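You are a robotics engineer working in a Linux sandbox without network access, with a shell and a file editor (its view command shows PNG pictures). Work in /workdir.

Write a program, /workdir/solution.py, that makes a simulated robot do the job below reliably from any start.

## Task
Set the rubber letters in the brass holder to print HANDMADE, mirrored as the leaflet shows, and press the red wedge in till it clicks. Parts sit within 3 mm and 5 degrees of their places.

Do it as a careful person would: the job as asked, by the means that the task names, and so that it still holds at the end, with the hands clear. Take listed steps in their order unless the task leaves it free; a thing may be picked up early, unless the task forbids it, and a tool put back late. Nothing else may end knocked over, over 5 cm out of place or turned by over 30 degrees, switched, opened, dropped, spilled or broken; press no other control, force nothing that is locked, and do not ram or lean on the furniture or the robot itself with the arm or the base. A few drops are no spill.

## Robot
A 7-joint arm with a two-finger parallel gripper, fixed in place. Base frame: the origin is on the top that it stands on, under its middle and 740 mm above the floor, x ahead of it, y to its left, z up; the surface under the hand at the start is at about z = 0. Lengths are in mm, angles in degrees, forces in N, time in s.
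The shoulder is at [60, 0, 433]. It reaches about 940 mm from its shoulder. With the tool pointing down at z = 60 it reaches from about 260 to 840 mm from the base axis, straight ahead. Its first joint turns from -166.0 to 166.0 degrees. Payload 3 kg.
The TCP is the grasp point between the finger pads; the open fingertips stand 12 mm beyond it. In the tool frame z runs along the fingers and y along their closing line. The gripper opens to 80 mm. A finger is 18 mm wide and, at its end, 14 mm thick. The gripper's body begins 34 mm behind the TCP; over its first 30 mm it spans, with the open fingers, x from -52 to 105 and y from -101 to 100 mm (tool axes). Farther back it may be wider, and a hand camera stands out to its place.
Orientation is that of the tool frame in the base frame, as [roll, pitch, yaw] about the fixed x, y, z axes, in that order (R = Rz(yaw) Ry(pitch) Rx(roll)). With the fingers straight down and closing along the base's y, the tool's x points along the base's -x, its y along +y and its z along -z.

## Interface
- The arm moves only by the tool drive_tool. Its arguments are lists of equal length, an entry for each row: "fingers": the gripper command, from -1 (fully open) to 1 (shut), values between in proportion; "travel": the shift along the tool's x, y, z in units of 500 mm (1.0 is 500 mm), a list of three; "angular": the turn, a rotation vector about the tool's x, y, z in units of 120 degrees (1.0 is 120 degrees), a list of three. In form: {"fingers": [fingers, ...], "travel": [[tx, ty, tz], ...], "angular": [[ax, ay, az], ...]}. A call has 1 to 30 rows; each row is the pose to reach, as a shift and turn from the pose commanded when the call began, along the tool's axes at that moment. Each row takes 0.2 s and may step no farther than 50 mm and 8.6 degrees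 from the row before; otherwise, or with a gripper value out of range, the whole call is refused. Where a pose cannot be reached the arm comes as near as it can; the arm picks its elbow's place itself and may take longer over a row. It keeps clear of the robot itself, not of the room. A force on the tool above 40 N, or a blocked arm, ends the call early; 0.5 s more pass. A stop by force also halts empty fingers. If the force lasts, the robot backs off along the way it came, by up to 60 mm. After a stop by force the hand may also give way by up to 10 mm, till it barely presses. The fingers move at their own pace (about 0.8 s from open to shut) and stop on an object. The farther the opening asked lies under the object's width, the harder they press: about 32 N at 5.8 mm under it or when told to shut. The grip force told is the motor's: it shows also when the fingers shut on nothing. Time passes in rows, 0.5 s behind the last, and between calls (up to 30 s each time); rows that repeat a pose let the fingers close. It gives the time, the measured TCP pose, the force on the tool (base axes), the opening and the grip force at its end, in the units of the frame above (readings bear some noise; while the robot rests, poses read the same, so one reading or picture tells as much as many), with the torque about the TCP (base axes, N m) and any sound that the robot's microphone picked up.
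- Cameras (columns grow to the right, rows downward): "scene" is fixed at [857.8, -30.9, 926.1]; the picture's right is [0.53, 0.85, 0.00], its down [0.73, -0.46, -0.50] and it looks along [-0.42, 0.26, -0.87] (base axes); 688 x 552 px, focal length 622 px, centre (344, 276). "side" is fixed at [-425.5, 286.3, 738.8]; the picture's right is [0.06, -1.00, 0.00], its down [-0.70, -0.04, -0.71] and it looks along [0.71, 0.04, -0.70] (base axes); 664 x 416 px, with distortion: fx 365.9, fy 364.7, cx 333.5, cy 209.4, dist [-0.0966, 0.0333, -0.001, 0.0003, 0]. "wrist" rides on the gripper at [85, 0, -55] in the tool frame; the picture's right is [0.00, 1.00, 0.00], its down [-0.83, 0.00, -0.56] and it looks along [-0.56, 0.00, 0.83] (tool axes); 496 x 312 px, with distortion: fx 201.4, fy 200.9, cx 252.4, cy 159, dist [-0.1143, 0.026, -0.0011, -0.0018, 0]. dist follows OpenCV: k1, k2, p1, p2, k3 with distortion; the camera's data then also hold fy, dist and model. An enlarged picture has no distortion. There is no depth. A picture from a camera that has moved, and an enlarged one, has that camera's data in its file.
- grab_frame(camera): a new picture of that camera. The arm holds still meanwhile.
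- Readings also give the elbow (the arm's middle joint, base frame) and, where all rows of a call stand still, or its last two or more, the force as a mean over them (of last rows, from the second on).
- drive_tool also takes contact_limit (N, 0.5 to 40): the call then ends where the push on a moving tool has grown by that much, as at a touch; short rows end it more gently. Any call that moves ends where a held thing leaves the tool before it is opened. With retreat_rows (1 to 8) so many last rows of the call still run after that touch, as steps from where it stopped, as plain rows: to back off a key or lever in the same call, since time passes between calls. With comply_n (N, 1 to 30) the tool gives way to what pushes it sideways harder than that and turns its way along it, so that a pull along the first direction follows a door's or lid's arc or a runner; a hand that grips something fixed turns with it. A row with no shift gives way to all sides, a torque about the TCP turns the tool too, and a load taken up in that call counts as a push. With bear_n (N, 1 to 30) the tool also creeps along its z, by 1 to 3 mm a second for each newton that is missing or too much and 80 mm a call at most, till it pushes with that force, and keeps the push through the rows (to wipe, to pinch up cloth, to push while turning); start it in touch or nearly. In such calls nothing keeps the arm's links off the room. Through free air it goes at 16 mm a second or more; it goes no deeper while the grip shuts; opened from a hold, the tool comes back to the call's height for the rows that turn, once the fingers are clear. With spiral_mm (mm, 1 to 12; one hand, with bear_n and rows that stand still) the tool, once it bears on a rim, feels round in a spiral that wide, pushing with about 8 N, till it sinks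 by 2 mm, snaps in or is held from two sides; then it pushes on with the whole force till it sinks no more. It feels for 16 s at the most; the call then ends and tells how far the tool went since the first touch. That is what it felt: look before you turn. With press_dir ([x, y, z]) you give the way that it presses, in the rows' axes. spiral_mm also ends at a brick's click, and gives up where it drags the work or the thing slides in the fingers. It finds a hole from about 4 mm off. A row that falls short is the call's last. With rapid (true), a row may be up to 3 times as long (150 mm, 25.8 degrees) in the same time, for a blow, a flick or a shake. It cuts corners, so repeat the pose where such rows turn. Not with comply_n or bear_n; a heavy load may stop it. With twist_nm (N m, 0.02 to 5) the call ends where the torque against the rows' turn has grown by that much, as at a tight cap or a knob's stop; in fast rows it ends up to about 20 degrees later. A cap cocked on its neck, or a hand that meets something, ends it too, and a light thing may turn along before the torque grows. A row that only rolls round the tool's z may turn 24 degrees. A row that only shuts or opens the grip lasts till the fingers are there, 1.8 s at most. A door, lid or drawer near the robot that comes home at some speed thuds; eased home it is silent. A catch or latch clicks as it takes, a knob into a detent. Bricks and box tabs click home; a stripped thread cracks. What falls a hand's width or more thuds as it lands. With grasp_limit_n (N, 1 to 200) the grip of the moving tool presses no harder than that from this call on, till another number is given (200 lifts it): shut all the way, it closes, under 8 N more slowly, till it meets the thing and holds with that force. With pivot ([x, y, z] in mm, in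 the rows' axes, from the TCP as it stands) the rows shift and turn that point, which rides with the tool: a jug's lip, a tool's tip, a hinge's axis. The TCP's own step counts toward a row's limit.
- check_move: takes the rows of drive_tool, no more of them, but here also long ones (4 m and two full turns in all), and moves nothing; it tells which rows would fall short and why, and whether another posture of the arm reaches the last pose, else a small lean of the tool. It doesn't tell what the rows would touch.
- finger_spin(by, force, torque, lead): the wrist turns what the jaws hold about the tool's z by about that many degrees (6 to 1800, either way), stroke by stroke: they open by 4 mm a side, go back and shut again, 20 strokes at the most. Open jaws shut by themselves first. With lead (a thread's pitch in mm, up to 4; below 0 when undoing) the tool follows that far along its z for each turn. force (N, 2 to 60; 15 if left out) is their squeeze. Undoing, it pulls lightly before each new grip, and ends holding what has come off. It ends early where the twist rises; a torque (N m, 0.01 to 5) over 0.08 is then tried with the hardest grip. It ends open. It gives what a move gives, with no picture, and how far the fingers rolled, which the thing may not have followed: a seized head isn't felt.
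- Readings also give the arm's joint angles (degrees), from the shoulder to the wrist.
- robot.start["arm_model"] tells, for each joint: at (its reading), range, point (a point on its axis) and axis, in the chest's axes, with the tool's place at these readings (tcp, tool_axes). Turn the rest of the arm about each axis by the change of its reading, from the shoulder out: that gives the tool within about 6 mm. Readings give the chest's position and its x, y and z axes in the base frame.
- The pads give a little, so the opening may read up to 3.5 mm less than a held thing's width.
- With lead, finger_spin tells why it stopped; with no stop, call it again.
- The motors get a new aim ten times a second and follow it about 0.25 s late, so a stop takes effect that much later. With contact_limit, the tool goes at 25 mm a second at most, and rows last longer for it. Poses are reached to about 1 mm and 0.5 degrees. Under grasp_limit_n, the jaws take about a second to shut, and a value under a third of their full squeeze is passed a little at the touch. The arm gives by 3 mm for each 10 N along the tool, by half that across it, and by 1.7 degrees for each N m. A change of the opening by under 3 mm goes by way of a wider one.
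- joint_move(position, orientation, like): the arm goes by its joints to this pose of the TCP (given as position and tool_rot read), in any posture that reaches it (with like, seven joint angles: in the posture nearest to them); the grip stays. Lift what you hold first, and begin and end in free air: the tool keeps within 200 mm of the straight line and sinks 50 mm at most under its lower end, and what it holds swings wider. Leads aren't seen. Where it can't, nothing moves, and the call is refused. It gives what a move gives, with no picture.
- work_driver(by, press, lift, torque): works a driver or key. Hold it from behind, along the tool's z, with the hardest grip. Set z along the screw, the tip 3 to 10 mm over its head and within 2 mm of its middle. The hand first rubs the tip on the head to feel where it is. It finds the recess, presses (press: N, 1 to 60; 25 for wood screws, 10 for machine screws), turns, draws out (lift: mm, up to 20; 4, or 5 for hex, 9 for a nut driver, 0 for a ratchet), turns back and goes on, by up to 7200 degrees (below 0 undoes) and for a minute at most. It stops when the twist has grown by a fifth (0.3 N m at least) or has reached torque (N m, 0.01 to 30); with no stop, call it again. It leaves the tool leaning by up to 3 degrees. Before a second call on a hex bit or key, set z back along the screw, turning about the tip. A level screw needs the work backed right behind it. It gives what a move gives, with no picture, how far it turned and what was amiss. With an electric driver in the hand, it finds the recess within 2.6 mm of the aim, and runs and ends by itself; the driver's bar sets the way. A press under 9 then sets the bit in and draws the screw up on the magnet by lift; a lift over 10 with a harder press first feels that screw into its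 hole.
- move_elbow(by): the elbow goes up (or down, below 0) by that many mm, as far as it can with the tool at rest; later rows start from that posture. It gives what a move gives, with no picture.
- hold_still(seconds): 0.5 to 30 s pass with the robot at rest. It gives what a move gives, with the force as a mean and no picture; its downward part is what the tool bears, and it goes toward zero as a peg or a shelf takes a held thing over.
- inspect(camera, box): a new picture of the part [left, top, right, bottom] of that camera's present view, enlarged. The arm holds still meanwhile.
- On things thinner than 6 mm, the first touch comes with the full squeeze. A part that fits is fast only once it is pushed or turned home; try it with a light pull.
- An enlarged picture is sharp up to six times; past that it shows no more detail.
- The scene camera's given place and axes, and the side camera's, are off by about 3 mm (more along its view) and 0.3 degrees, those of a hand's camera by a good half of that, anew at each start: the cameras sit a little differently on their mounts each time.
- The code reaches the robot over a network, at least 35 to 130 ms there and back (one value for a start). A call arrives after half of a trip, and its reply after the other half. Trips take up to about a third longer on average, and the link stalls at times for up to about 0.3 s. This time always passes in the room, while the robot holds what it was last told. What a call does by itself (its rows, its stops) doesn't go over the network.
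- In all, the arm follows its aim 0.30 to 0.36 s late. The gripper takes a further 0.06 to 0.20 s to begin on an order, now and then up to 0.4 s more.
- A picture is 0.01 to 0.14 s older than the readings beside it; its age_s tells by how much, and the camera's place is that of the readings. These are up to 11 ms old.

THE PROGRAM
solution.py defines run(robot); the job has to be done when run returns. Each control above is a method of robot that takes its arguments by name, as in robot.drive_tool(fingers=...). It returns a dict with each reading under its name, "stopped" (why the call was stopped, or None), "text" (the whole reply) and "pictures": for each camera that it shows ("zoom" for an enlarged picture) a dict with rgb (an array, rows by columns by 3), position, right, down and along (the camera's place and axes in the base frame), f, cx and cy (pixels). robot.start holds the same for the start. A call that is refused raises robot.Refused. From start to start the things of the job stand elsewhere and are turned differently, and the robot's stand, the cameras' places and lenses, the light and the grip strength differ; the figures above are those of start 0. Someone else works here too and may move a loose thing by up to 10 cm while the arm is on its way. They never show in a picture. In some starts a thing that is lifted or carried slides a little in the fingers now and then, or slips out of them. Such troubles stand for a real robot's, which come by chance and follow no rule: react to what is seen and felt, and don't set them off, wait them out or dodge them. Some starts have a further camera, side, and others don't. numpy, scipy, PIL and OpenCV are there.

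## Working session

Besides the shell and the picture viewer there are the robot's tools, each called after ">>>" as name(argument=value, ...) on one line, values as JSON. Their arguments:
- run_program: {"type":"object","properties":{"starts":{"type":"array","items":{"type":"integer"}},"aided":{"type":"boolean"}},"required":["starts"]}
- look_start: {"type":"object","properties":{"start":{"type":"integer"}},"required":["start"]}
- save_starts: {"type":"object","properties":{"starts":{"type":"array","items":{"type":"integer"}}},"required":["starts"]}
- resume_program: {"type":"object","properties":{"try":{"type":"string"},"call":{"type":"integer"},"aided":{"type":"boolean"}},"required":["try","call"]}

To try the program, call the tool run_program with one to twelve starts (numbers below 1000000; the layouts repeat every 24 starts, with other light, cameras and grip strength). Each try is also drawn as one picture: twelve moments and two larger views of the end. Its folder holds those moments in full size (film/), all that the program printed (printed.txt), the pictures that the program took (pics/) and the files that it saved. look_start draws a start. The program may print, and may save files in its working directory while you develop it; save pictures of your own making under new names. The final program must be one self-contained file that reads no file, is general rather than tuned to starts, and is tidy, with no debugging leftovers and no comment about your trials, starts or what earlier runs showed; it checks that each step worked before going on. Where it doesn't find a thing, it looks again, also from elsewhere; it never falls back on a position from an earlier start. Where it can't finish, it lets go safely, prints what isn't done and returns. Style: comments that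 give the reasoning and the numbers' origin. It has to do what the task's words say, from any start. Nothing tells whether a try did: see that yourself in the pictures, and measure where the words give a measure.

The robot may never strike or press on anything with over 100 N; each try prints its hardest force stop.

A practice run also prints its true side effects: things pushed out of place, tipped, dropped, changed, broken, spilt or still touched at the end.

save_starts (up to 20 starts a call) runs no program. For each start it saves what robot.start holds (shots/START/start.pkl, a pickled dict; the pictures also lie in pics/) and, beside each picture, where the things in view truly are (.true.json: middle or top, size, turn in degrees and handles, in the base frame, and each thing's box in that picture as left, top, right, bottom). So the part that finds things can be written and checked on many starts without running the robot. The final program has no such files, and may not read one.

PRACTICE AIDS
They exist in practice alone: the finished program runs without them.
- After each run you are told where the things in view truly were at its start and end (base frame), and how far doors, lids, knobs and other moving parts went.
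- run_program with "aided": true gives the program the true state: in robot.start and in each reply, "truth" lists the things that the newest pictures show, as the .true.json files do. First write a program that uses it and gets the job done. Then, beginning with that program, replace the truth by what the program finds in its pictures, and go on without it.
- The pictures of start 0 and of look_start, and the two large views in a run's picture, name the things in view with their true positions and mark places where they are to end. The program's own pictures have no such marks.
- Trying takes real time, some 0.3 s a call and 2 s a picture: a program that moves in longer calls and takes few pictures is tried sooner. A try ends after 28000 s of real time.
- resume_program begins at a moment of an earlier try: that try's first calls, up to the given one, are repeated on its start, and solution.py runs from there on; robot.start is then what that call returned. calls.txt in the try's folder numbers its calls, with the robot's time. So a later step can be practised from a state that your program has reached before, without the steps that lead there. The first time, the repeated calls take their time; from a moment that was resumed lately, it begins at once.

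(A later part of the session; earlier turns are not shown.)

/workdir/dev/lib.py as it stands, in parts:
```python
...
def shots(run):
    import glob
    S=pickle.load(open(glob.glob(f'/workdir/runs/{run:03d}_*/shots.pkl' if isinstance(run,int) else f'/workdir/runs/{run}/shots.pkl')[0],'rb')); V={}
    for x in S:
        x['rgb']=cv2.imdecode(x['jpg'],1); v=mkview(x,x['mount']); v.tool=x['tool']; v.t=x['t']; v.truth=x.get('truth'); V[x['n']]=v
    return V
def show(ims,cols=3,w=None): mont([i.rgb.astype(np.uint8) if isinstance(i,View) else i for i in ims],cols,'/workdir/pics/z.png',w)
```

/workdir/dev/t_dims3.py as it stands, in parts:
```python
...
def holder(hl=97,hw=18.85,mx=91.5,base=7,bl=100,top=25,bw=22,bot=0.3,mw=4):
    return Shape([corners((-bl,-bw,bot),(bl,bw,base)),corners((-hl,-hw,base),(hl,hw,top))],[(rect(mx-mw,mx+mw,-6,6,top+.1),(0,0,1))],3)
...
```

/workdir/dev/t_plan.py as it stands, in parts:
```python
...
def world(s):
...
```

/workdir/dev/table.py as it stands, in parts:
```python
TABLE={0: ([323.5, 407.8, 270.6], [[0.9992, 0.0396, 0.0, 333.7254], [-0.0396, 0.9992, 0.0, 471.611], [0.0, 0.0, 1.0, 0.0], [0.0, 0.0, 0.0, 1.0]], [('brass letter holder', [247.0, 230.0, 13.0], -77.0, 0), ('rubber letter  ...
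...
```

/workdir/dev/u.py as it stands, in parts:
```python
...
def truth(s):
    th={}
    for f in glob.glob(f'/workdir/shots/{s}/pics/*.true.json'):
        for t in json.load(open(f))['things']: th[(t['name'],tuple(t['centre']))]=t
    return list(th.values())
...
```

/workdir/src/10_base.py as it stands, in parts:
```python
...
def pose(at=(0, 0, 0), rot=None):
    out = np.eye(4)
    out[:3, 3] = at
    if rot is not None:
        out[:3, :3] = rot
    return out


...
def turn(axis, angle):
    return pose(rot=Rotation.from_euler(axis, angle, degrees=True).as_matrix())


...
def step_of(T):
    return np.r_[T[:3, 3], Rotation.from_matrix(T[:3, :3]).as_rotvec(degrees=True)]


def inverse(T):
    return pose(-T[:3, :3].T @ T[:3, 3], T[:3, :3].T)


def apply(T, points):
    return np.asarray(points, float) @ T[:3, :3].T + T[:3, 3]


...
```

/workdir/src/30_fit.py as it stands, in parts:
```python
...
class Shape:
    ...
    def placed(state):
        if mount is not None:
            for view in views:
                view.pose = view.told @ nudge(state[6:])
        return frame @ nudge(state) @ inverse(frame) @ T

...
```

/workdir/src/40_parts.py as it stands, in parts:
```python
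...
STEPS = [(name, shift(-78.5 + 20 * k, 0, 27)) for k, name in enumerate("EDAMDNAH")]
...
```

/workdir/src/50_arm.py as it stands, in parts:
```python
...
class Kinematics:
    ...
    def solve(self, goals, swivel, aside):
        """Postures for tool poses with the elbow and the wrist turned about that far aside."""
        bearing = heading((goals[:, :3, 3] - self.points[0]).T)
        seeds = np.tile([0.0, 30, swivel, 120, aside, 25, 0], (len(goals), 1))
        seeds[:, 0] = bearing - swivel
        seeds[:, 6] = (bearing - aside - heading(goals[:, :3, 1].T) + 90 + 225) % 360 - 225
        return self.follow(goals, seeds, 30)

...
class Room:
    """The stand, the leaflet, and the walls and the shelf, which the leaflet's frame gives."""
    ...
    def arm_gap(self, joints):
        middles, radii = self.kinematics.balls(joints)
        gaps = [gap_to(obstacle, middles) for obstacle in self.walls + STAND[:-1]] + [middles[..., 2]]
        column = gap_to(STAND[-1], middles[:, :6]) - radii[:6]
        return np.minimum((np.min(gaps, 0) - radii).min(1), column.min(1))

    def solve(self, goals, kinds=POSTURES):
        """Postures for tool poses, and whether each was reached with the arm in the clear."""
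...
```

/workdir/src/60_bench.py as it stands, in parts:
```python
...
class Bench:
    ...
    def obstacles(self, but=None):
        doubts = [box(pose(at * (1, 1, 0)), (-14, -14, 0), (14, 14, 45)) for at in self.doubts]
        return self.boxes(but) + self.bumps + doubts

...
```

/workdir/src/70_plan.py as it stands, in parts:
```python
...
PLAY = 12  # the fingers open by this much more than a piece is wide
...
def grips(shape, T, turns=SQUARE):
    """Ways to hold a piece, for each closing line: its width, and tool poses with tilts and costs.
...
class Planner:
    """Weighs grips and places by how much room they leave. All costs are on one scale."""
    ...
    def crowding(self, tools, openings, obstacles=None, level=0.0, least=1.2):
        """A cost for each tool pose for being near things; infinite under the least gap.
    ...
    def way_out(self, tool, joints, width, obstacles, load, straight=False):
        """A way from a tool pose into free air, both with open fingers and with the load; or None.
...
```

```bash
cd /workdir && cat dev/lib.py dev/t_p2.py; cat src/40_parts.py
```

```text
import glob,sys,time
sys.path.insert(0,'/workdir/dev')
from u import *
for _f in sorted(glob.glob('/workdir/src/*.py')): exec(compile(open(_f).read(),_f,'exec'))
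np.set_printoptions(precision=2,suppress=True,linewidth=200)
def mkview(x,mount=None):
    v=View.__new__(View); v.told=x['told']; v.pose=x['told'] if mount is None else x['told']@mount
    v.K=x['K']; v.dist=np.zeros(5); v.rgb=x['rgb'].astype(np.float32); v.size=np.array(x['rgb'].shape[1::-1]); v.screens=list(x.get('screens',[])); return v
def data(s): return pickle.load(open(f'/workdir/data/d{s}.pkl','rb'))
def tpose(th): return pose(th[1])@turn('z',th[2])
def overlay(v,shape,T,k=2,crop=None):
    im=cv2.resize(np.clip(v.rgb*1.2,0,255).astype(np.uint8),None,fx=k,fy=k,interpolation=cv2.INTER_CUBIC)
    p,n=shape.edges(v,T); px=(v.project(apply(T,p))+0.5)*k-0.5
    for q in px: cv2.circle(im,(int(round(q[0])),int(round(q[1]))),1,(0,255,0),-1)
    if crop:
        c=px.mean(0).astype(int) if len(px) else np.array([200,200]); im=np.pad(im,((crop,crop),(crop,crop),(0,0)))[c[1]:c[1]+2*crop,c[0]:c[0]+2*crop]
    return im
def shots(run):
    import glob
    S=pickle.load(open(glob.glob(f'/workdir/runs/{run:03d}_*/shots.pkl' if isinstance(run,int) else f'/workdir/runs/{run}/shots.pkl')[0],'rb')); V={}
    for x in S:
        x['rgb']=cv2.imdecode(x['jpg'],1); v=mkview(x,x['mount']); v.tool=x['tool']; v.t=x['t']; v.truth=x.get('truth'); V[x['n']]=v
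    return V
def show(ims,cols=3,w=None): mont([i.rgb.astype(np.uint8) if isinstance(i,View) else i for i in ims],cols,'/workdir/pics/z.png',w)
from t_plan import *
s,k=int(sys.argv[1]),int(sys.argv[2])
a,b=world(s); P=Planner(b)
for (name,slot),p in list(zip(STEPS,list(b.loose)))[:k]:
    p.pose=b.holder@slot; b.loose.remove(p); b.placed.append(p)
p=b.loose[0]; slot=STEPS[k][1]; print(p.t, apply(inverse(a.room.leaflet),p.centre))
obs=b.obstacles(p)
for width,tools,tilts,costs in grips(p,eval(sys.argv[3])):
    c=P.crowding(tools,[width,width+PLAY],obs,p.level); ok=np.isfinite(c)
    print('line',(inverse(p.pose)@tools[0])[:3,1],width)
    for t in np.unique(tilts[ok]):
        i=np.argmin(np.where(tilts==t,costs+c,np.inf)); J,r=a.room.solve(tools[i])
        w=r[0] and P.way_out(tools[i],J[0],width,obs,p.box,inverse(tools[i])@p.pose)
        print('  ',t,round(costs[i],1),round(c[i],1),r,J[0].round(0),a.room.arm_gap(J).round(0),bool(w))

# ---------------------------------------------------------------------------------------------
# The parts, as measured in enlarged pictures, and how they are found and read
# ---------------------------------------------------------------------------------------------

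def rectangle(half_x, half_y, z):
    return np.array([(-half_x, -half_y, z), (half_x, -half_y, z), (half_x, half_y, z), (-half_x, half_y, z)])


def seam(half_x, half_y, z):
    """A line round a block, as an outline on each of its sides."""
    ring = rectangle(half_x, half_y, z)
    return [(ring[[k, (k + 1) % 4]], normal)
            for k, normal in enumerate([(0, -1, 0), (1, 0, 0), (0, 1, 0), (-1, 0, 0)])]


# The holder's origin is under its middle and its x points to the red mark. A piece's origin is its
# middle, and in its place its axes are the holder's: a letter has its rubber at +z and its label
# at -y, the wedge has its tip at -z and its slope at +x.
MARK = rectangle(4, 6, 25.1) + (91.7, 0, 0)
HOLDER = Shape([corners((-100.3, -22, 1), (100.3, 22, 8)), corners((-97, -18.9, 8), (97, 18.9, 25))],
               [(MARK, UP)], pitch=3)
HOLDER_BOXES = [box(np.eye(4), low, high) for low, high in [
    ((-100, -22, 0), (100, 22, 8.5)), ((-97, -19, 8), (97, -10.4, 25)), ((-97, 10.4, 8), (97, 19, 25)),
    ((-97, -19, 8), (-88.5, 19, 25)), ((88, -19, 8), (97, 19, 25))]]
LETTER = Shape([np.vstack([corners((-10, -10, -17), (10, 10, 14)), rectangle(9, 9, -18)]),
                corners((-9.6, -9.6, 14), (9.6, 9.6, 16.5))], seam(10, 10, 14))
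WEDGE = Shape([np.vstack([corners((-7.5, -9.9, 3), (7.5, 9.9, 22)), rectangle(4.15, 9.9, -22) - (3.35, 0, 0)])],
              seam(7.5, 9.9, 3))

# The leaflet's steps, from the holder's plain end: HANDMADE reads mirrored from above. The channel's
# floor is 9 mm up, it begins 88.5 mm from the middle, and the letters are 20 mm wide.
STEPS = [(name, shift(-78.5 + 20 * k, 0, 27)) for k, name in enumerate("EDAMDNAH")]
STEPS.append(("wedge", shift(79.5, 0, 31)))

# The faces that a piece can rest on, each with the turn after which it looks the same.
RESTS = {LETTER: [(np.eye(4), 90), (turn("y", 90), 360), (turn("y", 180), 90)],
         WEDGE: [(turn(axis, angle), 360) for axis, angle in
                 [("y", 0), ("y", -90), ("y", 75), ("y", 180), ("x", 90), ("x", -90)]]}

# The middle lines of the letters' strokes as they show on the rubber, mirrored. O, R, S and T are
# the spare letters in the boards.
GLYPHS = {
    "A": [[(-5, -7.5), (0, 7.5), (5, -7.5)], [(-3, -2.4), (3, -2.4)]],
    "D": [[(7, 5.8), (0, 5.8), (-2.6, 5), (-4.3, 3), (-4.9, 0), (-4.3, -3), (-2.6, -5), (0, -5.8), (7, -5.8)],
          [(4.8, -8), (4.8, 8)]],
    "E": [[(-8, 5.8), (8, 5.8)], [(-8, -5.8), (8, -5.8)], [(-4.4, 0.3), (4.3, 0.3)], [(4.6, -8), (4.6, 8)]],
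    "H": [[(-4.8, -8), (-4.8, 8)], [(4.8, -8), (4.8, 8)], [(-4.7, 0.3), (4.7, 0.3)]],
    "M": [[(-5.3, -8), (-5.3, 7), (-3.8, 7), (0, -5), (3.8, 7), (5.3, 7), (5.3, -8)]],
    "N": [[(-4.8, 8), (-4.8, -7), (-4, -7), (4, 7), (4.8, 7), (4.8, -8)]],
    "O": [[(0, 6), (2.6, 5.2), (4.3, 3.1), (4.9, 0), (4.3, -3.1), (2.6, -5.2), (0, -6), (-2.6, -5.2),
           (-4.3, -3.1), (-4.9, 0), (-4.3, 3.1), (-2.6, 5.2), (0, 6)]],
    "R": [[(7, 5.8), (-2.2, 5.8), (-4.2, 3.7), (-4.2, 1.5), (-2.2, -0.5), (4.3, -0.5)], [(-1.5, -1), (-5.3, -7.5)],
          [(4.7, -8), (4.7, 8)]],
    "S": [[(-4.2, 4.5), (-2.8, 5.5), (0, 5.9), (3, 5.2), (4.4, 3), (2.8, 1), (-2.8, -1), (-4.6, -3.3),
           (-3, -5.5), (0, -5.9), (3, -5.5), (4.8, -4.5)]],
    "T": [[(-8, 5.8), (8, 5.8)], [(0, 5.7), (0, -8)]]}
# The rubber's face, and the label, which is 0.62 times as large and not mirrored.
TYPE_FACE = shift(z=16.9)
LABEL_FACE = shift(0, -10, 6.5) @ turn("x", 90) @ np.diag([-0.62, 0.62, 1, 1])
# The turns that leave a letter's outline the same: the last four swap head and foot.
BLOCK_TURNS = [flip @ turn("z", roll) for flip in (np.eye(4), shift(z=-1.5) @ turn("x", 180))
               for roll in range(0, 360, 90)]


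def ink_of(brightness):
    """Strokes, on cells of 0.5 mm, freed of the shading."""
    return blur(brightness, 7) - blur(brightness, 1)


def glyph_ink(strokes):
    """A glyph on cells of 0.5 mm. It is 13.4 x 14.6 mm; its strokes are 3.7 mm wide and 2.9 mm high."""
    paper = np.ones((185, 185), np.float32)
    cv2.polylines(paper, [(np.array(line) * 10 + 92).round().astype(np.int32) for line in strokes], False, 0, 28)
    paper = np.pad(cv2.erode(paper, np.ones((1, 9)))[19:166, 25:160], ((19, 19), (25, 25)), constant_values=1)
    return ink_of(cv2.resize(paper, (37, 37), interpolation=cv2.INTER_AREA))[2:-2, 2:-2]


GLYPH_INKS = [glyph_ink(strokes) for strokes in GLYPHS.values()]


def face_votes(looks, face):
    """How much a face speaks for each glyph: from -0.4 if it is bare to 0.6, and 0 if it is unseen."""
    votes, weights = np.zeros(len(GLYPHS)), 0.0
    for view, T in looks:
        plane = T @ face
        sight = view.eye - plane[:3, 3]
        slant, spots = sight @ plane[:3, 2] / length(sight), apply(plane, rectangle(7, 7, 0.5))
        if slant > 0.3 and view.shows(spots).all() and not hidden(view.screens, view.eye, spots).any():
            sharp = blur(np.log(view.rgb[..., 0] + 12), 0.15 * view.scale(plane[:3, 3]))
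            ink = ink_of(view.flatten(sharp, plane @ shift(-9, -9), 0.5, (37, 37)))
            # Wood grain and noise are far fainter than print, and must not count as much.
            clear = np.clip(ink[4:-4, 4:-4].std() / 0.06, 0, 1)
            scores = [cv2.matchTemplate(ink, glyph, cv2.TM_CCOEFF_NORMED).max() for glyph in GLYPH_INKS]
            weight = (slant * 200 / max(length(sight), 200)) ** 2
            votes += weight * (clear * np.array(scores) - 0.4)
            weights += weight
    return votes / max(weights, 0.08)


def redness(view, points):
    """Red over green at these points: 0.25 on wood and brass, 0.6 and more on red."""
    return tints(sample(blur(view.rgb, 1), view.project(points)[None]))[0, :, 1]


def in_view(view, shape, T):
    """The share of a shape that a view shows."""
    spots = apply(T, shape.vertices * 0.7)
    return (view.shows(spots) & ~hidden(view.screens, view.eye, spots)).mean()


# Of a piece's edges, 0.8 to 0.95 fit where it truly is, and mostly under 0.65 in a wrong pose.
GOOD_FIT = 0.7


def lean_of(shape, T):
    """By how much a piece is off resting flat on a face."""
    ups = np.vstack([np.eye(3), -np.eye(3)] + [rest[2, :3] for rest, _ in RESTS[shape]])
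    return np.degrees(np.arccos(min((ups @ T[2, :3]).max(), 1)))


def fit_piece(view, shape, T):
    """Fits a piece as it is tilted, then freely. A leaning pose is unlikely, and has to fit better."""
    T, share = fit([view], shape, T, (4, 4, 3, 0.7, 0.7, 8), reaches=(2.5, 1.6, 1, 0.7, 0.5))
    share -= 0.1 * (lean_of(shape, T) > 4)
    if share > 0.8:
        return T, share
    leaning, better = fit([view], shape, T, (4, 4, 4, 15, 15, 10), reaches=(4, 3, 2.5, 1.6, 1, 0.7, 0.5))
    return (leaning, better - 0.1) if better - 0.1 > share else (T, share)


def candidates(view, near, radius, levels):
    """Shapes and poses of a piece that may rest near a point, at about one of these levels; the best first."""
    grid = np.mgrid[-radius:radius:2.0, -radius:radius:2.0, 0:1].reshape(3, -1).T + near
    red = (redness(view, grid) > 0.48).sum() > 20  # 80 mm2, a quarter of the wedge's end
    found, warm = [], warmth(view)
    for shape, level in itertools.product([LETTER, WEDGE] if red else [LETTER], levels):
        poses, tried = [], []
        for rest, period in RESTS[shape]:
            at = view.on_plane(view.project(near), UP * (level - apply(rest, shape.vertices)[:, 2].min()))
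            poses += [pose(at) @ turn("z", yaw) @ rest for yaw in range(0, period, 10)]
        for _, T in match(view, shape, poses, radius):
            if len(tried) < 5 and all(apart(T, other)[0] > 5 or apart(T, other)[1] > 15 for other in tried):
                tried.append(T)
                T, share = fit_piece(view, shape, T)
                spots = apply(T, shape.vertices * 0.5)
                is_red = np.median(redness(view, spots)) > 0.45
                is_brass = np.median(sample(warm, view.project(spots)[None])) > 0.8
                # No piece is inside another thing; 3 mm are allowed for the errors of both.
                core = apply(T, skin(3 - shape.half, shape.half - 3, 5) * (0.3 if shape is WEDGE else 1, 1, 1))
                clash = any(gap_to(screen, core).min() < 0 for screen in view.screens)
                if not clash and (is_red if shape is WEDGE else not (is_red or is_brass)):
                    found.append((share * min(1, in_view(view, shape, T) / 0.6), shape, T))
    return sorted(found, key=lambda entry: -entry[0])


def scatter(view, T):
    """The covariance of a piece's place in one view: 0.4 % of the distance sideways, 1.5 % in depth."""
    sight = T[:3, 3] - view.eye
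    return 0.004 ** 2 * (sight @ sight) * np.eye(3) + 0.015 ** 2 * np.outer(sight, sight)


# What a piece may rest on: the bench or a board; the channel's floor, the holder's rim or the row.
ON_BENCH, ON_HOLDER = (0, 6), (9, 25, 45)


class Piece:
    """A letter or the wedge. Its looks are the views of it where it is now, each with its pose in it."""

    def __init__(self, shape, T, floors):
        self.shape, self.name = shape, None
        self.put(T, floors)

    def put(self, T, floors):
        self.pose, self.floors, self.looks = T, floors, []
        self.oriented = self.studied = False

    @property
    def centre(self):
        return self.pose[:3, 3]

    @property
    def box(self):
        return self.pose, self.shape.half

    @property
    def level(self):
        return apply(self.pose, self.shape.vertices)[:, 2].min()

    @property
    def seen_closely(self):
        return any(length(view.eye - self.centre) < 260 for view, _ in self.looks)

    def note(self, view, T):
        """Takes in one more look; earlier ones that disagree with it are void."""
        twins = [T @ block for block in BLOCK_TURNS] if self.shape is LETTER else [T]
        T = min(twins, key=lambda twin: apart(self.pose, twin)[1])

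        def agrees(old_view, old):
            miss, both = (T - old)[:3, 3], scatter(view, T) + scatter(old_view, old)
            return apart(old, T)[1] < 15 and miss @ np.linalg.solve(both, miss) < 4 ** 2

        kept = [look for look in self.looks if agrees(*look)]
        self.studied &= len(kept) > 0
        self.looks = kept + [(view, T)]
        weights = [np.linalg.inv(scatter(*look)) for look in self.looks]
        spread = np.linalg.inv(sum(weights))
        centre = spread @ sum(weight @ each[:3, 3] for weight, (_, each) in zip(weights, self.looks))
        self.pose = pose(centre, self.looks[np.argmax([np.trace(weight) for weight in weights])][1][:3, :3])
        # The floor is known better than the depth in a picture, so the piece is slid onto it. Fits
        # come out about 1.3 mm too low, as the shadow hides the foot.
        rise = min((floor - self.level for floor in self.floors), key=lambda rise: abs(rise - 1.3))
        if rise > -4:
            self.pose = pose(spread[2] / spread[2, 2] * rise) @ self.pose
        self.read()

    def read(self):
        """Tells the letter and turns its pose to suit.

        Only the label tells which way up H and N are; only its profile makes sure of the wedge.
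        """
        if self.shape is WEDGE:
            sights = [(view.eye - self.centre) / length(view.eye - self.centre) for view, _ in self.looks]
            self.name, self.oriented = "wedge", np.abs(np.array(sights) @ self.pose[:3, 1]).max() > 0.4
            return
        votes = np.array([face_votes(self.looks, block @ TYPE_FACE) + 0.5 * face_votes(self.looks, block @ LABEL_FACE)
                          for block in BLOCK_TURNS])
        votes[0] += 0.015  # a tie leaves the pose as it is
        block, glyph = np.unravel_index(votes.argmax(), votes.shape)
        self.pose = self.pose @ BLOCK_TURNS[block]
        self.looks = [(view, T @ BLOCK_TURNS[block]) for view, T in self.looks]
        # The closest pair of glyphs, D and O, differ by 0.1.
        best = votes[block, glyph]
        self.margins = best, best - np.delete(votes, glyph, 1).max(), best - np.delete(votes[:, glyph], block).max()
        named = best > 0.2 and best - np.delete(votes, glyph, 1).max() > 0.04
        self.name = list(GLYPHS)[glyph] if named else None
        self.oriented = named and best - np.delete(votes[:, glyph], block).max() > 0.08

    def refit(self, view):
        """Finds the piece again in a view, about where it was; false if it doesn't show there."""
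        T, share = fit_piece(view, self.shape, self.pose)
        # Its pose so far wins a tie.
        found = [(share + 0.03, self.shape, T)] + candidates(view, self.centre, 12, (self.level,))
        share, _, T = max((entry for entry in found if entry[1] is self.shape), key=lambda entry: entry[0])
        if share > GOOD_FIT - 0.05:
            self.note(view, T)
        return share > GOOD_FIT - 0.05


def match_holder(view, near):
    """The holder's rough pose near a point, with either end as its x, and its score."""
    score, T = 0.0, pose(near * (1, 1, 0))
    for reach in (110, 25):  # once more from where it was found, as the perspective there differs
        found = match(view, HOLDER, [pose(T[:3, 3]) @ turn("z", yaw) for yaw in range(0, 180, 4)], reach)
        score, T = found[0] if found else (0.0, T)
    return T, score


def ends_shown(view, brass, T):
    """For each end of the holder in plain view, how well the brass stops there: up to 1."""
    scores = []
    for end in (T, T @ turn("z", 180)):
        # Lines 3 to 4 mm inside and outside the end's lower and upper edges.
        inside, beyond = (apply(end, [(x, y, z) for x, z in lines for y in range(-16, 17, 4)])
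                          for lines in (((97, 3), (94, 22)), ((104, 0), (101, 28))))
        beyond = view.on_plane(view.project(beyond), np.zeros(3))
        beyond = beyond[~hidden(moved(T, HOLDER_BOXES), view.eye, beyond, 1.5)]
        inside, beyond = (spots[view.shows(spots) & ~hidden(view.screens, view.eye, spots, 1.5)]
                          for spots in (inside, beyond))
        if min(len(inside), len(beyond)) > 3:
            scores.append(sample(brass, view.project(inside)[None]).mean() - sample(brass, view.project(beyond)[None]).mean())
    return np.array(scores)


FLAT = (4, 4, 0.01, 0.01, 0.01, 3)  # how far the holder may be from a guess: it lies flat on the bench


def fit_holder(view, T, ends):
    """The holder's pose, or None unless that many of its ends show: its long edges fit anywhere along it."""
    brass, slides = (warmth(view) > 0.35).astype(np.float32), np.arange(-30, 31, 1.5)
    for reaches in ((7, 5, 3), (3, 2)):
        T, _ = fit([view], HOLDER, T, FLAT, reaches=reaches)
        scores = np.array([(ends_shown(view, brass, T @ shift(x)) - 0.3).sum() for x in slides])
        T = T @ shift(np.median(slides[scores > scores.max() - 0.1]))
    T, share = fit([view], HOLDER, T, FLAT, reaches=(3, 2, 1.4, 1, 0.8, 0.6))
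    return T if share > 0.45 and (ends_shown(view, brass, T) > 0.6).sum() >= ends else None


def mark_seen(view, T):
    """Whether the red mark is where a pose of the holder has it."""
    spots = apply(T, np.mgrid[87:97:2.0, -5:6:2.0, 25:26].reshape(3, -1).T)
    spots = spots[view.shows(spots) & ~hidden(view.screens, view.eye, spots)]
    return len(spots) > 10 and (redness(view, spots) > 0.45).mean() > 0.25
```

```bash
cd /workdir && cat dev/t_plan.py; head -30 runs/017_start3/log.txt | cut -c1-220; ls runs/017_start3/film; cat runs/017_start3/printed.txt
```

```text
from lib import *
from table import TABLE
class R:
    class Refused(Exception): pass
def world(s):
    r=R(); r.start=start(s); a=Arm(r); L=np.array(TABLE[s][1]); a.room=Room(a.kinematics,L); b=Bench(a); th=TABLE[s][2]
    b.holder=pose(np.array(th[0][1])*(1,1,0))@turn('z',th[0][2]); b.bare[:]=True
    for t in truth(s):
        if 'board' in t['name']:
            B=box(pose(t['centre'])@turn('z',t['yaw']),-np.array(t['size'])/2,np.array(t['size'])/2); b.bare&=gap_to(B,b.cells)>9
    for t in th[1:]:
        p=Piece.__new__(Piece); p.shape=WEDGE if 'wedge' in t[0] else LETTER; p.name=t[0][-1].upper() if p.shape is LETTER else 'wedge'
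        p.pose=pose(t[1])@turn('z',t[2])@turn('y',{0:0,90:-90,76:75}[t[3]]); p.t=t; b.loose.append(p)
    for B in b.boxes(): b.bare&=gap_to(B,b.cells)>15
    return a,b
if __name__=='__main__':
  for s in eval(sys.argv[1]):
    a,b=world(s); P=Planner(b); out=[]; t0=time.time()
    if not P.slots_roomy(b.holder):
        d=P.holder_drag(); out.append('DRAG %s'%(d and d[1].round()))
        if d: b.holder=pose(d[1])@b.holder
    for (name,slot),p in zip(STEPS,list(b.loose)):
        txt=name[0]+('~' if p.t[3] else '')+':'
        for k in range(4):
            g=P.grip(p,slot)
            if not g: txt+='NOGRIP'; break
            tool=p.pose@inverse(g.held); a.reply=dict(a.reply); a.reply['joint angles']=g.way.joints
            pl=P.place(p,g,slot)
            txt+='%s%+.0f%s%s'%('xyz'[np.abs(g.held[1,:3]).argmax()],np.degrees(np.arcsin(tool[2,0])),'K' if g.askew else '','/' if length(g.way.shifts[-1][:2])>1 else '')
            if not pl: txt+='NOPLACE'; break
            if pl.in_slot: break
            txt+='>(%.0f)'%length(pl.pose[:3,3]-p.centre); p.pose=pl.pose
        p.pose=b.holder@slot; b.loose.remove(p); b.placed.append(p); out.append(txt)
    print(s,' '.join(out),'%.0fs'%(time.time()-t0),flush=True)
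  survey ()
    locate_leaflet  -> ([364.4 429.3   0.    0.    0.    2.4], 0.75) 
  15.7    locate_leaflet  -> ([362.2 425.6   0.    0.    0.    2.6], 0.72) 
  15.7    find_holder ()
  15.7      search ([372.  205.8   0. ], .)
  17.9               fit fit_holder #[4] [-0.  -0.3 -0.   0.  -0.  -0.1] 0.47 ()
  17.9               fit fit_holder #[5] [ 0.   0.3 -0.  -0.   0.  -0.1] 0.48 ()
  17.9          spot_holder (view, [317.9 141.4  15. ]) -> False None
  17.9        look  -> view loose  doubts ()
  24.8               fit fit_holder #[7] [ 0.2 -0.9  0.   0.  -0.   0.2] 0.62 ()
  24.8          spot_holder (view, [315.3  91.6  15. ]) -> True [315.  114.4  -0.    0.    0.   89.9]
  24.8        look  -> view loose  doubts ()
  24.8      search  -> True 
  34.1           fit fit_holder #[8] [ 0.6  0.   0.  -0.  -0.  -0.1] 0.64 ()
  34.1      track_holder  -> True [316.6 116.9  -0.    0.   -0.   90. ] err [-0.4  1.9] 0.0
  34.1    calibrate ()
  44.8      POSTURE DIFFERS [ 70.8   5.4  -1.6 166.7 113.5 -22.8 -20.8] [ 61.7   5.4   7.3 166.6 113.1 -23.6 -20.5]
  61.8         fit calibrate #[9, 10, 11, 12, 13, 14, 15, 16] [-1.6 -0.3  0.  -0.  -0.   0.1] 0.67 ([ 0.1 -0.7  1.7 -0.3 -0.  -0.1])
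  61.8         fit calibrate #[9, 10, 11, 12, 13, 14, 15, 16] [ 0.  0.  0.  0. -0. -0.] 0.73 ([ 0.1 -0.6  1.8 -0.3 -0.  -0.1])
  61.8    calibrate  -> True 
  61.8    take_stock ()
  61.8      search ([372.  205.8   0. ], ., 130)
  65.6          examine ([105.1 222.5  15. ], 18.34) -> None #18 <S? [108.6 222.   24.2] up[0.0, 0.0, 1.0] n1 0.40 0.17 0.02> truth ter s err [-3.4  0.   0.2]
  65.6          examine ([104.7 295.9  15. ], 18.20) -> None #19 <T [107.2 294.4  18.1] up[0.0, 0.0, 1.0] n1 0.53 0.35 0.38> truth ter t err [-7.8  2.4 -5.9]
  65.6          examine ([259.2 347.9  15. ], 17.74) -> None #20 <D [260.  345.9  18. ] up[0.0, 0.0, 1.0] n1 0.58 0.09 0.29> truth ter d err [ 0.  -0.1  0. ]
  65.6          examine ([256.3 232.9  15. ], 17.43) -> None #21 <N [256.6 232.   18. ] up[0.0, 0.0, 1.0] n1 0.69 0.24 0.12> truth ter n err [-0.4 -0.   0. ]
  65.6          examine ([441.7 114.   15. ], 17.08) -> None #22 <D [440.8 114.7  18. ] up[0.0, 0.0, 1.0] n1 0.59 0.08 0.19> truth ter d err [-0.2  0.7  0. ]
  65.6          examine ([  8.6 228.9  15. ], 16.43) -> None #23 
  65.6        look  -> view loose STDND doubts ([  8.6 228.9  15. ])
  65.6        clear_doubt ([  8.6 228.9  15. ])
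00_0s.png
01_48s.png
02_82s.png
03_112s.png
04_162s.png
05_229s.png
06_323s.png
07_446s.png
08_614s.png
09_730s.png
10_871s.png
11_1006s.png
Not finished: H could not be set. Not done: H, wedge.
pictures 146 real 1496 cpu 427 drops []
```

View /workdir/runs/017_start3/film.png

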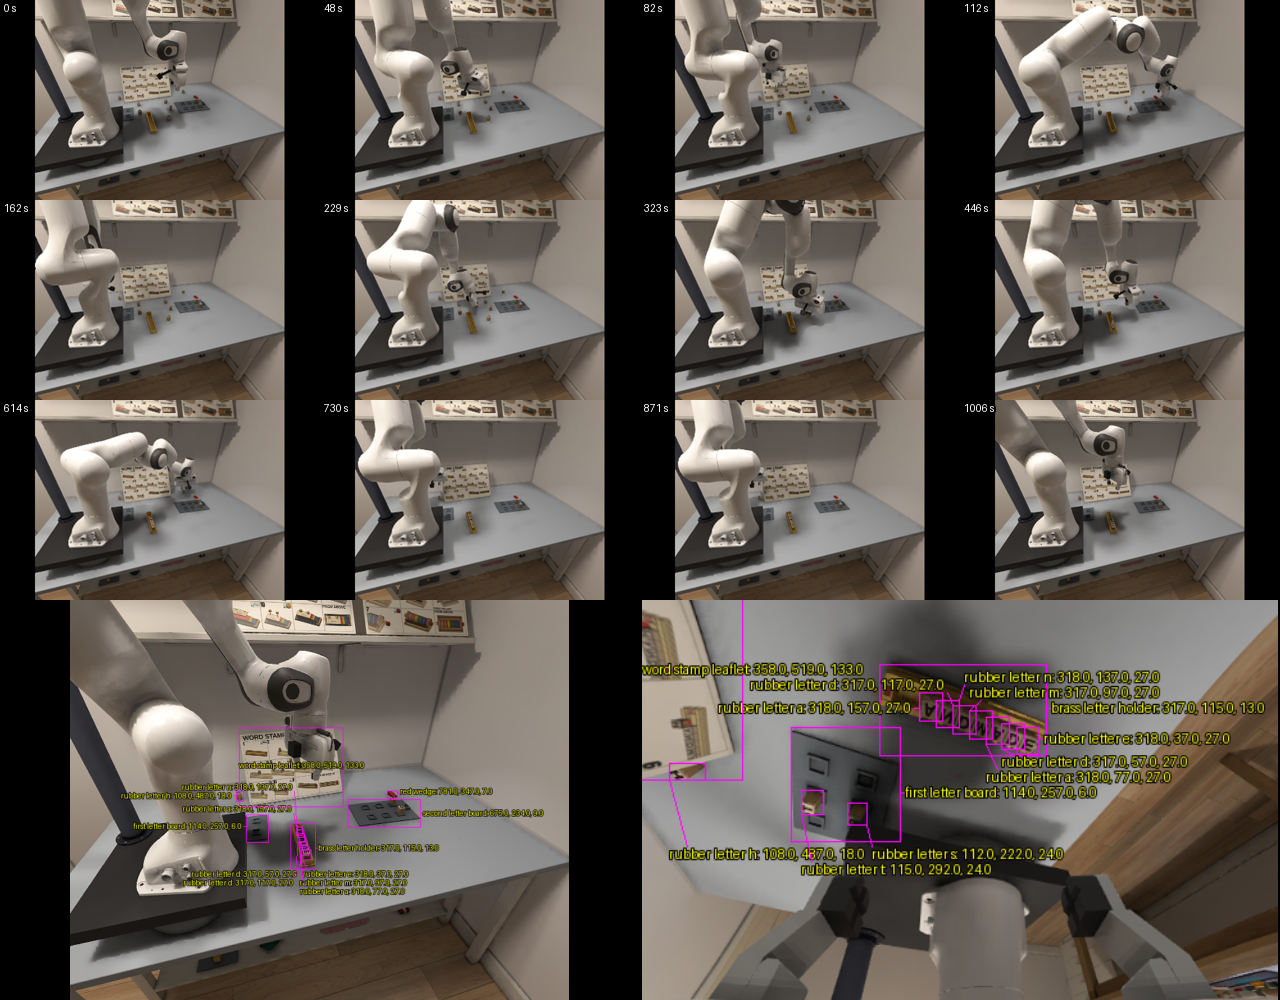

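```bash
cd /workdir/dev && export OMP_NUM_THREADS=1 && cat ../src/20_leaflet.py | head -30 && cat > t_p2.py <<'E'
from t_plan import *
s,k=int(sys.argv[1]),int(sys.argv[2])
a,b=world(s)
if len(sys.argv)>4: a.room=b.room=Room(a.kinematics,pose(eval(sys.argv[4])[:2]+(0,))@turn('z',eval(sys.argv[4])[2]))
P=Planner(b); print(step_of(a.room.leaflet))
for (name,slot),p in list(zip(STEPS,list(b.loose)))[:k]:
    p.pose=b.holder@slot; b.loose.remove(p); b.placed.append(p)
p=b.loose[0]; slot=STEPS[k][1]; print(p.t, apply(inverse(a.room.leaflet),p.centre))
obs=b.obstacles(p)
for width,tools,tilts,costs in grips(p.shape,p.pose,eval(sys.argv[3])):
    c=P.crowding(tools,[width,width+PLAY],obs,p.level); ok=np.isfinite(c)
    print('line',(inverse(p.pose)@tools[0])[:3,1] if len(tools) else None,width)
    for t in np.unique(tilts[ok]):
        i=np.argmin(np.where(tilts==t,costs+c,np.inf)); J,r=a.room.solve(tools[i])
        w=r[0] and P.way_out(tools[i],J[0],width,obs,(inverse(tools[i])@p.pose,p.shape.half))
        print('  ',t,round(costs[i],1),round(c[i],1),r,J[0].round(0),a.room.arm_gap(J).round(0),bool(w))
E
python t_p2.py 3 7 SQUARE; python t_p2.py 3 7 SQUARE "(362.2,425.6,2.6)"; grep -n -i "H\b" ../runs/017_start3/log.txt | head -5 | cut -c1-200; python -c "
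from lib import *
for t in truth(3): print(t['name'],t['centre'],t['size'],t['yaw'])"
```

```text
# ---------------------------------------------------------------------------------------------
# The leaflet: it is the one tall thing among the parts, and it tells how the bench runs
# ---------------------------------------------------------------------------------------------

# Its frame: the origin is the middle of its lower edge, x runs along it, y points to the wall.
# The sheet is an A3 page that leans back at 62 degrees on a stand 193 mm deep.
SHEET_WIDTH, SHEET_HEIGHT, SHEET_SLOPE, STAND_DEPTH = 420, 297, 62, 193
# The title and the twelve drawings as strokes on the sheet, as measured on rectified pictures.
SHEET_STROKES = [(-182, 284, -20, 284), (-181, 227, -114, 213), (-49, 208, -8, 201), (41, 210, 92, 201),
                 (132, 212, 191, 202), (-180, 128, -110, 115), (-88, 129, -12, 116), (13, 129, 79, 117),
                 (113, 129, 170, 119), (-191, 41, -142, 32), (-90, 41, -51, 34), (16, 56, 84, 44),
                 (115, 45, 185, 45)]


def sheet_pattern(cell):
    """How much darker than its surroundings each cell of the sheet is."""
    ink = np.zeros((SHEET_HEIGHT, SHEET_WIDTH), np.float32)
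    for u0, v0, u1, v1 in SHEET_STROKES:
        cv2.line(ink, (u0 + SHEET_WIDTH // 2, v0), (u1 + SHEET_WIDTH // 2, v1), 1.0, 22)
    ink = blur(ink, 0.6 * cell) - blur(ink, 25)
    ink = ink[cell:-cell:cell, cell:-cell:cell]
    return ink - ink.mean()


def sheet_match(view, blue, frame, pattern, cell, slide=0):
    """Correlation of a view with the sheet, for each cell that the frame may slide along its x."""
    plane = frame @ turn("x", SHEET_SLOPE) @ shift(cell - SHEET_WIDTH / 2 - slide * cell, cell)
    if apply(inverse(plane), view.eye)[2] < 40:
        return np.zeros(2 * slide + 1)
[364.4  429.27   0.     0.     0.     2.36]
('rubber letter h', [108.0, 487.0, 18.0], -150.0, 0) [-253.79   68.24   18.  ]
line [1. 0. 0.] 20.0
line [0. 1. 0.] 20.0
   40 29.4 32.8 [ True] [  94.   44.   -3.  126. -106.   34.  -15.] [11.] False
   45 25.6 10.0 [ True] [  96.   44.   -3.  126. -107.   40.  -12.] [15.] False
   50 23.9 6.7 [ True] [  98.   46.   -3.  126. -107.   45.  -10.] [11.] False
line [-1. -0.  0.] 20.0
line [-0. -1.  0.] 20.0
   -40 25.6 8.9 [False] [148.  68. -45. 136.  -3. -11.  99.] [-55.] False
   -30 19.7 8.6 [False] [134.  59. -40. 135. -17. -12.  99.] [-23.] False
   -20 27.5 11.8 [ True] [119.  50. -26. 135.  -1.  -8.  74.] [12.] False
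[362.2 425.6   0.    0.    0.    2.6]
('rubber letter h', [108.0, 487.0, 18.0], -150.0, 0) [-251.15   72.87   18.  ]
line [1. 0. 0.] 20.0
line [0. 1. 0.] 20.0
   45 29.3 10.0 [ True] [  96.   44.   -3.  126. -107.   40.  -12.] [10.] False
   50 24.9 7.1 [False] [  98.   46.   -3.  126. -107.   45.  -10.] [6.] False
line [-1. -0.  0.] 20.0
line [-0. -1.  0.] 20.0
   -40 23.3 11.6 [False] [148.  68. -44. 136.  -3. -11.  99.] [-55.] False
   -30 23.1 12.5 [False] [135.  59. -40. 135. -16. -11.  99.] [-26.] False
   -20 27.5 34.7 [ True] [118.  50. -30. 133. -32.  -8. 101.] [10.] False
5:  15.7      search ([372.  205.8   0. ], .)
13:  24.8      search  -> True 
22:  61.8      search ([372.  205.8   0. ], ., 130)
23:  65.6          examine ([105.1 222.5  15. ], 18.34) -> None #18 <S? [108.6 222.   24.2] up[0.0, 0.0, 1.0] n1 0.40 0.17 0.02> truth ter s err [-3.4  0.   0.2]
24:  65.6          examine ([104.7 295.9  15. ], 18.20) -> None #19 <T [107.2 294.4  18.1] up[0.0, 0.0, 1.0] n1 0.53 0.35 0.38> truth ter t err [-7.8  2.4 -5.9]
brass letter holder [317.0, 115.0, 13.0] [200.0, 44.0, 25.0] 90.0
rubber letter e [16.0, 227.0, 24.0] [20.0, 20.0, 36.0] 92.0
rubber letter d [441.0, 114.0, 18.0] [20.0, 20.0, 36.0] -132.0
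rubber letter a [706.0, 461.0, 18.0] [20.0, 20.0, 36.0] -90.0
rubber letter m [495.0, 224.0, 18.0] [20.0, 20.0, 36.0] -26.0
rubber letter d [260.0, 346.0, 18.0] [20.0, 20.0, 36.0] -100.0
rubber letter n [257.0, 232.0, 18.0] [20.0, 20.0, 36.0] 36.0
rubber letter a [485.0, 329.0, 18.0] [20.0, 20.0, 36.0] -152.0
rubber letter h [108.0, 487.0, 18.0] [20.0, 20.0, 36.0] -150.0
red wedge [781.0, 347.0, 7.0] [15.0, 20.0, 44.0] -168.0
second letter board [675.0, 234.0, 9.0] [250.0, 150.0, 18.0] -3.0
rubber letter o [733.0, 196.0, 24.0] [20.0, 20.0, 36.0] -3.0
rubber letter r [737.0, 266.0, 24.0] [20.0, 20.0, 36.0] -3.0
rubber letter s [112.0, 222.0, 24.0] [20.0, 20.0, 36.0] -3.0
word stamp leaflet [358.0, 519.0, 133.0] [420.0, 193.0, 265.0] 2.0
```

```bash
cd /workdir/dev && export OMP_NUM_THREADS=1 && python -c "
from lib import *
V=shots('017_start3'); show([V[105],V[106],V[107],V[108]],2)"
```

```text
(no output)
```

View /workdir/pics/z.png

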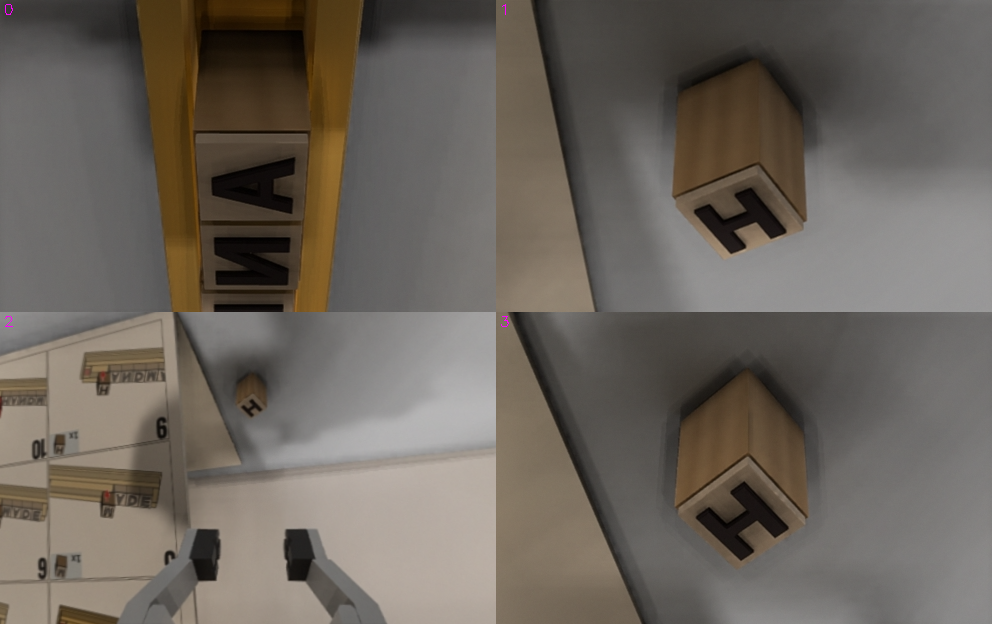

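```bash
cd /workdir/dev && export OMP_NUM_THREADS=1 && python t_p2.py 3 7 SKEWED "(362.2,425.6,2.6)"; python - <<'E'
from lib import *
import re
for t in truth(3): 
    if 'leaf' in t['name']: print(t)
E
```

```text
[362.2 425.6   0.    0.    0.    2.6]
('rubber letter h', [108.0, 487.0, 18.0], -150.0, 0) [-251.15   72.87   18.  ]
line [ 0.97 -0.26  0.  ] 24.494897427831777
line [0.97 0.26 0.  ] 24.494897427831777
line [ 0.87 -0.5   0.  ] 27.320508075688775
line [0.87 0.5  0.  ] 27.320508075688775
line [ 0.71 -0.71  0.  ] 28.284271247461902
line [0.26 0.97 0.  ] 24.49489742783178
line [-0.26  0.97  0.  ] 24.49489742783178
   40 33.9 41.5 [False] [  91.   43.   -2.  127. -126.   33.  -11.] [9.] False
   45 30.1 12.5 [ True] [  93.   44.   -2.  128. -127.   39.   -8.] [13.] False
   50 29.4 7.9 [ True] [  96.   44.   -2.  129. -127.   44.   -5.] [10.] False
line [0.5  0.87 0.  ] 27.32050807568877
line [-0.5   0.87  0.  ] 27.32050807568877
   40 68.8 35.3 [False] [  85.   41.    1.  130. -146.   32.  -10.] [3.] False
   45 46.1 29.0 [False] [  88.   42.    1.  131. -147.   39.   -6.] [9.] False
   50 45.2 20.2 [ True] [  91.   43.   -0.  133. -147.   46.   -3.] [15.] False
line [0.71 0.71 0.  ] 28.284271247461902
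line [-0.97  0.26  0.  ] 24.494897427831777
line [-0.97 -0.26  0.  ] 24.494897427831777
line [-0.87  0.5   0.  ] 27.320508075688775
line [-0.87 -0.5   0.  ] 27.320508075688775
line [-0.71  0.71  0.  ] 28.284271247461902
line [-0.26 -0.97  0.  ] 24.49489742783178
line [ 0.26 -0.97  0.  ] 24.49489742783178
   -40 29.2 13.3 [False] [   8.   93.   58.  137. -155.   85.  113.] [64.] False
   -30 37.3 15.1 [False] [   8.   91.   60.  135. -142.   79.  111.] [52.] False
   -20 57.9 42.5 [ True] [120.  51. -35. 135. -39. -16.  93.] [11.] True
line [-0.5  -0.87  0.  ] 27.32050807568877
line [ 0.5  -0.87  0.  ] 27.32050807568877
   -40 68.8 35.3 [False] [   9.   82.   55.  138. -156.   69.  110.] [56.] False
line [-0.71 -0.71  0.  ] 28.284271247461902
{'name': 'word stamp leaflet', 'centre': [358.0, 519.0, 133.0], 'size': [420.0, 193.0, 265.0], 'yaw': 2.0, 'tilt': 0, 'foot_top_z': [0.0, 265.0], 'box': [233, 176, 376, 285]}
```

```bash
cd /workdir/dev && export OMP_NUM_THREADS=1 && sed -n 30,80p ../src/20_leaflet.py; python - <<'E'
from lib import *
from table import TABLE
for s in range(24):
    L=np.array(TABLE[s][1]); out=[]
    for t in TABLE[s][2]:
        q=apply(inverse(L),t[1])
        if q[1]>-70: out.append('%s(%.0f,%.0f)'%(t[0][-1],q[0],q[1]))
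    print(s,step_of(L)[[0,1,5]].round(),' '.join(out))
E
```

```text
        return np.zeros(2 * slide + 1)
    flat = view.flatten(blue, plane, cell, (pattern.shape[1] + 2 * slide, pattern.shape[0]),
                        cv2.BORDER_CONSTANT)
    along = apply(plane, np.outer(np.arange(flat.shape[1]), (cell, 0, 0)) + (0, SHEET_HEIGHT / 2, 0))
    seen = ((flat > 2.5) & (view.depth(along) > 60)).astype(np.float32)
    around = blur(flat * seen, 25 / cell) / (blur(seen, 25 / cell) + 1e-3)
    ink = np.clip(around - flat, -0.2, 0.4) * seen
    # The floor under the energy keeps a bare wall from matching by its noise.
    energy = np.convolve((ink * ink).sum(0), np.ones(pattern.shape[1]), "valid") + 0.003 * pattern.size
    return cv2.matchTemplate(ink, pattern, cv2.TM_CCORR)[0] / np.sqrt(energy * (pattern ** 2).sum())


def locate_leaflet(views, guess=None):
    """The leaflet's frame and the best correlation that a view has with it."""
    blues = [blur(np.log(view.rgb[..., 2] + 15), 1.2) for view in views]

    def refine(frame, cell):
        pattern = sheet_pattern(cell)

        def matches(step):
            moved = frame @ shift(*step[:2]) @ turn("z", step[2])
            return np.array([sheet_match(v, b, moved, pattern, cell)[0] for v, b in zip(views, blues)])

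        found = minimize(lambda step: -(np.maximum(matches(step), 0) ** 2).sum(), np.zeros(3),
                         method="Nelder-Mead",
                         options=dict(initial_simplex=np.vstack([np.zeros(3), np.diag([8, 8, 2.0])]),
                                      xatol=0.3, fatol=1e-3))
        return -found.fun, frame @ shift(*found.x[:2]) @ turn("z", found.x[2]), matches(found.x).max()

    guesses = [guess]
    if guess is None:
        # It faces the robot from within the arm's reach; every such place is tried in coarse steps.
        cell, slide, tried = 12, 70, []
        pattern = sheet_pattern(cell)
        for yaw, away in itertools.product(range(0, 360, 4), range(200, 860, 14)):
            frame = turn("z", yaw) @ shift(y=away)
            score = sum(np.maximum(sheet_match(v, b, frame, pattern, cell, slide), 0) ** 2
                        for v, b in zip(views, blues))
            tried.append((score.max(), frame @ shift((score.argmax() - slide) * cell)))
        guesses = [frame for _, frame in sorted(tried, key=lambda entry: -entry[0])[:6]]
    return max((refine(frame, 6) for frame in guesses), key=lambda entry: entry[0])[1:]

0 [334. 472.  -2.] e(-315,27) n(336,-27)
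1 [ 485. -361.  -86.] a(-301,-46)
2 [443. 243. -48.] d(230,-48) d(-292,-65)
3 [364. 429.   2.] a(343,18) h(-254,68)
4 [567.  43. -46.] d(-304,-24) e(374,65)
5 [490. 488. -89.] 
6 [355. 496.   1.] 
7 [169. 645.  49.] 
8 [325. 470.   3.] a(148,-49) m(290,24) a(-460,-22)
9 [440. 421.  -3.] a(224,-39) a(-214,-63)
10 [268. 444.   2.] 
11 [335. 487.   0.] e(-285,-67) d(-200,-45) h(-328,58)
12 [322. 468.  -0.] e(-351,-27) a(259,56) m(375,39) d(-175,-53) a(-75,-34) e(367,-62)
13 [483. 477.  -3.] d(287,-32) a(274,-63) d(-346,-21)
14 [417. 488.  -2.] a(298,60) h(-255,-14)
15 [375. 427.   3.] m(398,-69) n(184,-69) a(-152,-46) h(-217,-63)
16 [ 428. -397.  -90.] a(-445,-47) e(30,-68)
17 [296. 437.   1.] n(257,-27) h(-288,-30)
18 [492. 444. -91.] m(422,-45)
19 [481. 438.  -1.] d(-221,-51) n(274,-56) e(171,-50)
20 [ 476. -328.  -83.] e(-480,-50) e(347,-6)
21 [380. 432.   0.] h(-244,-35)
22 [113. 575.  47.] n(245,-63)
23 [424. 389.  -2.] a(296,-6) n(-144,-66)
```

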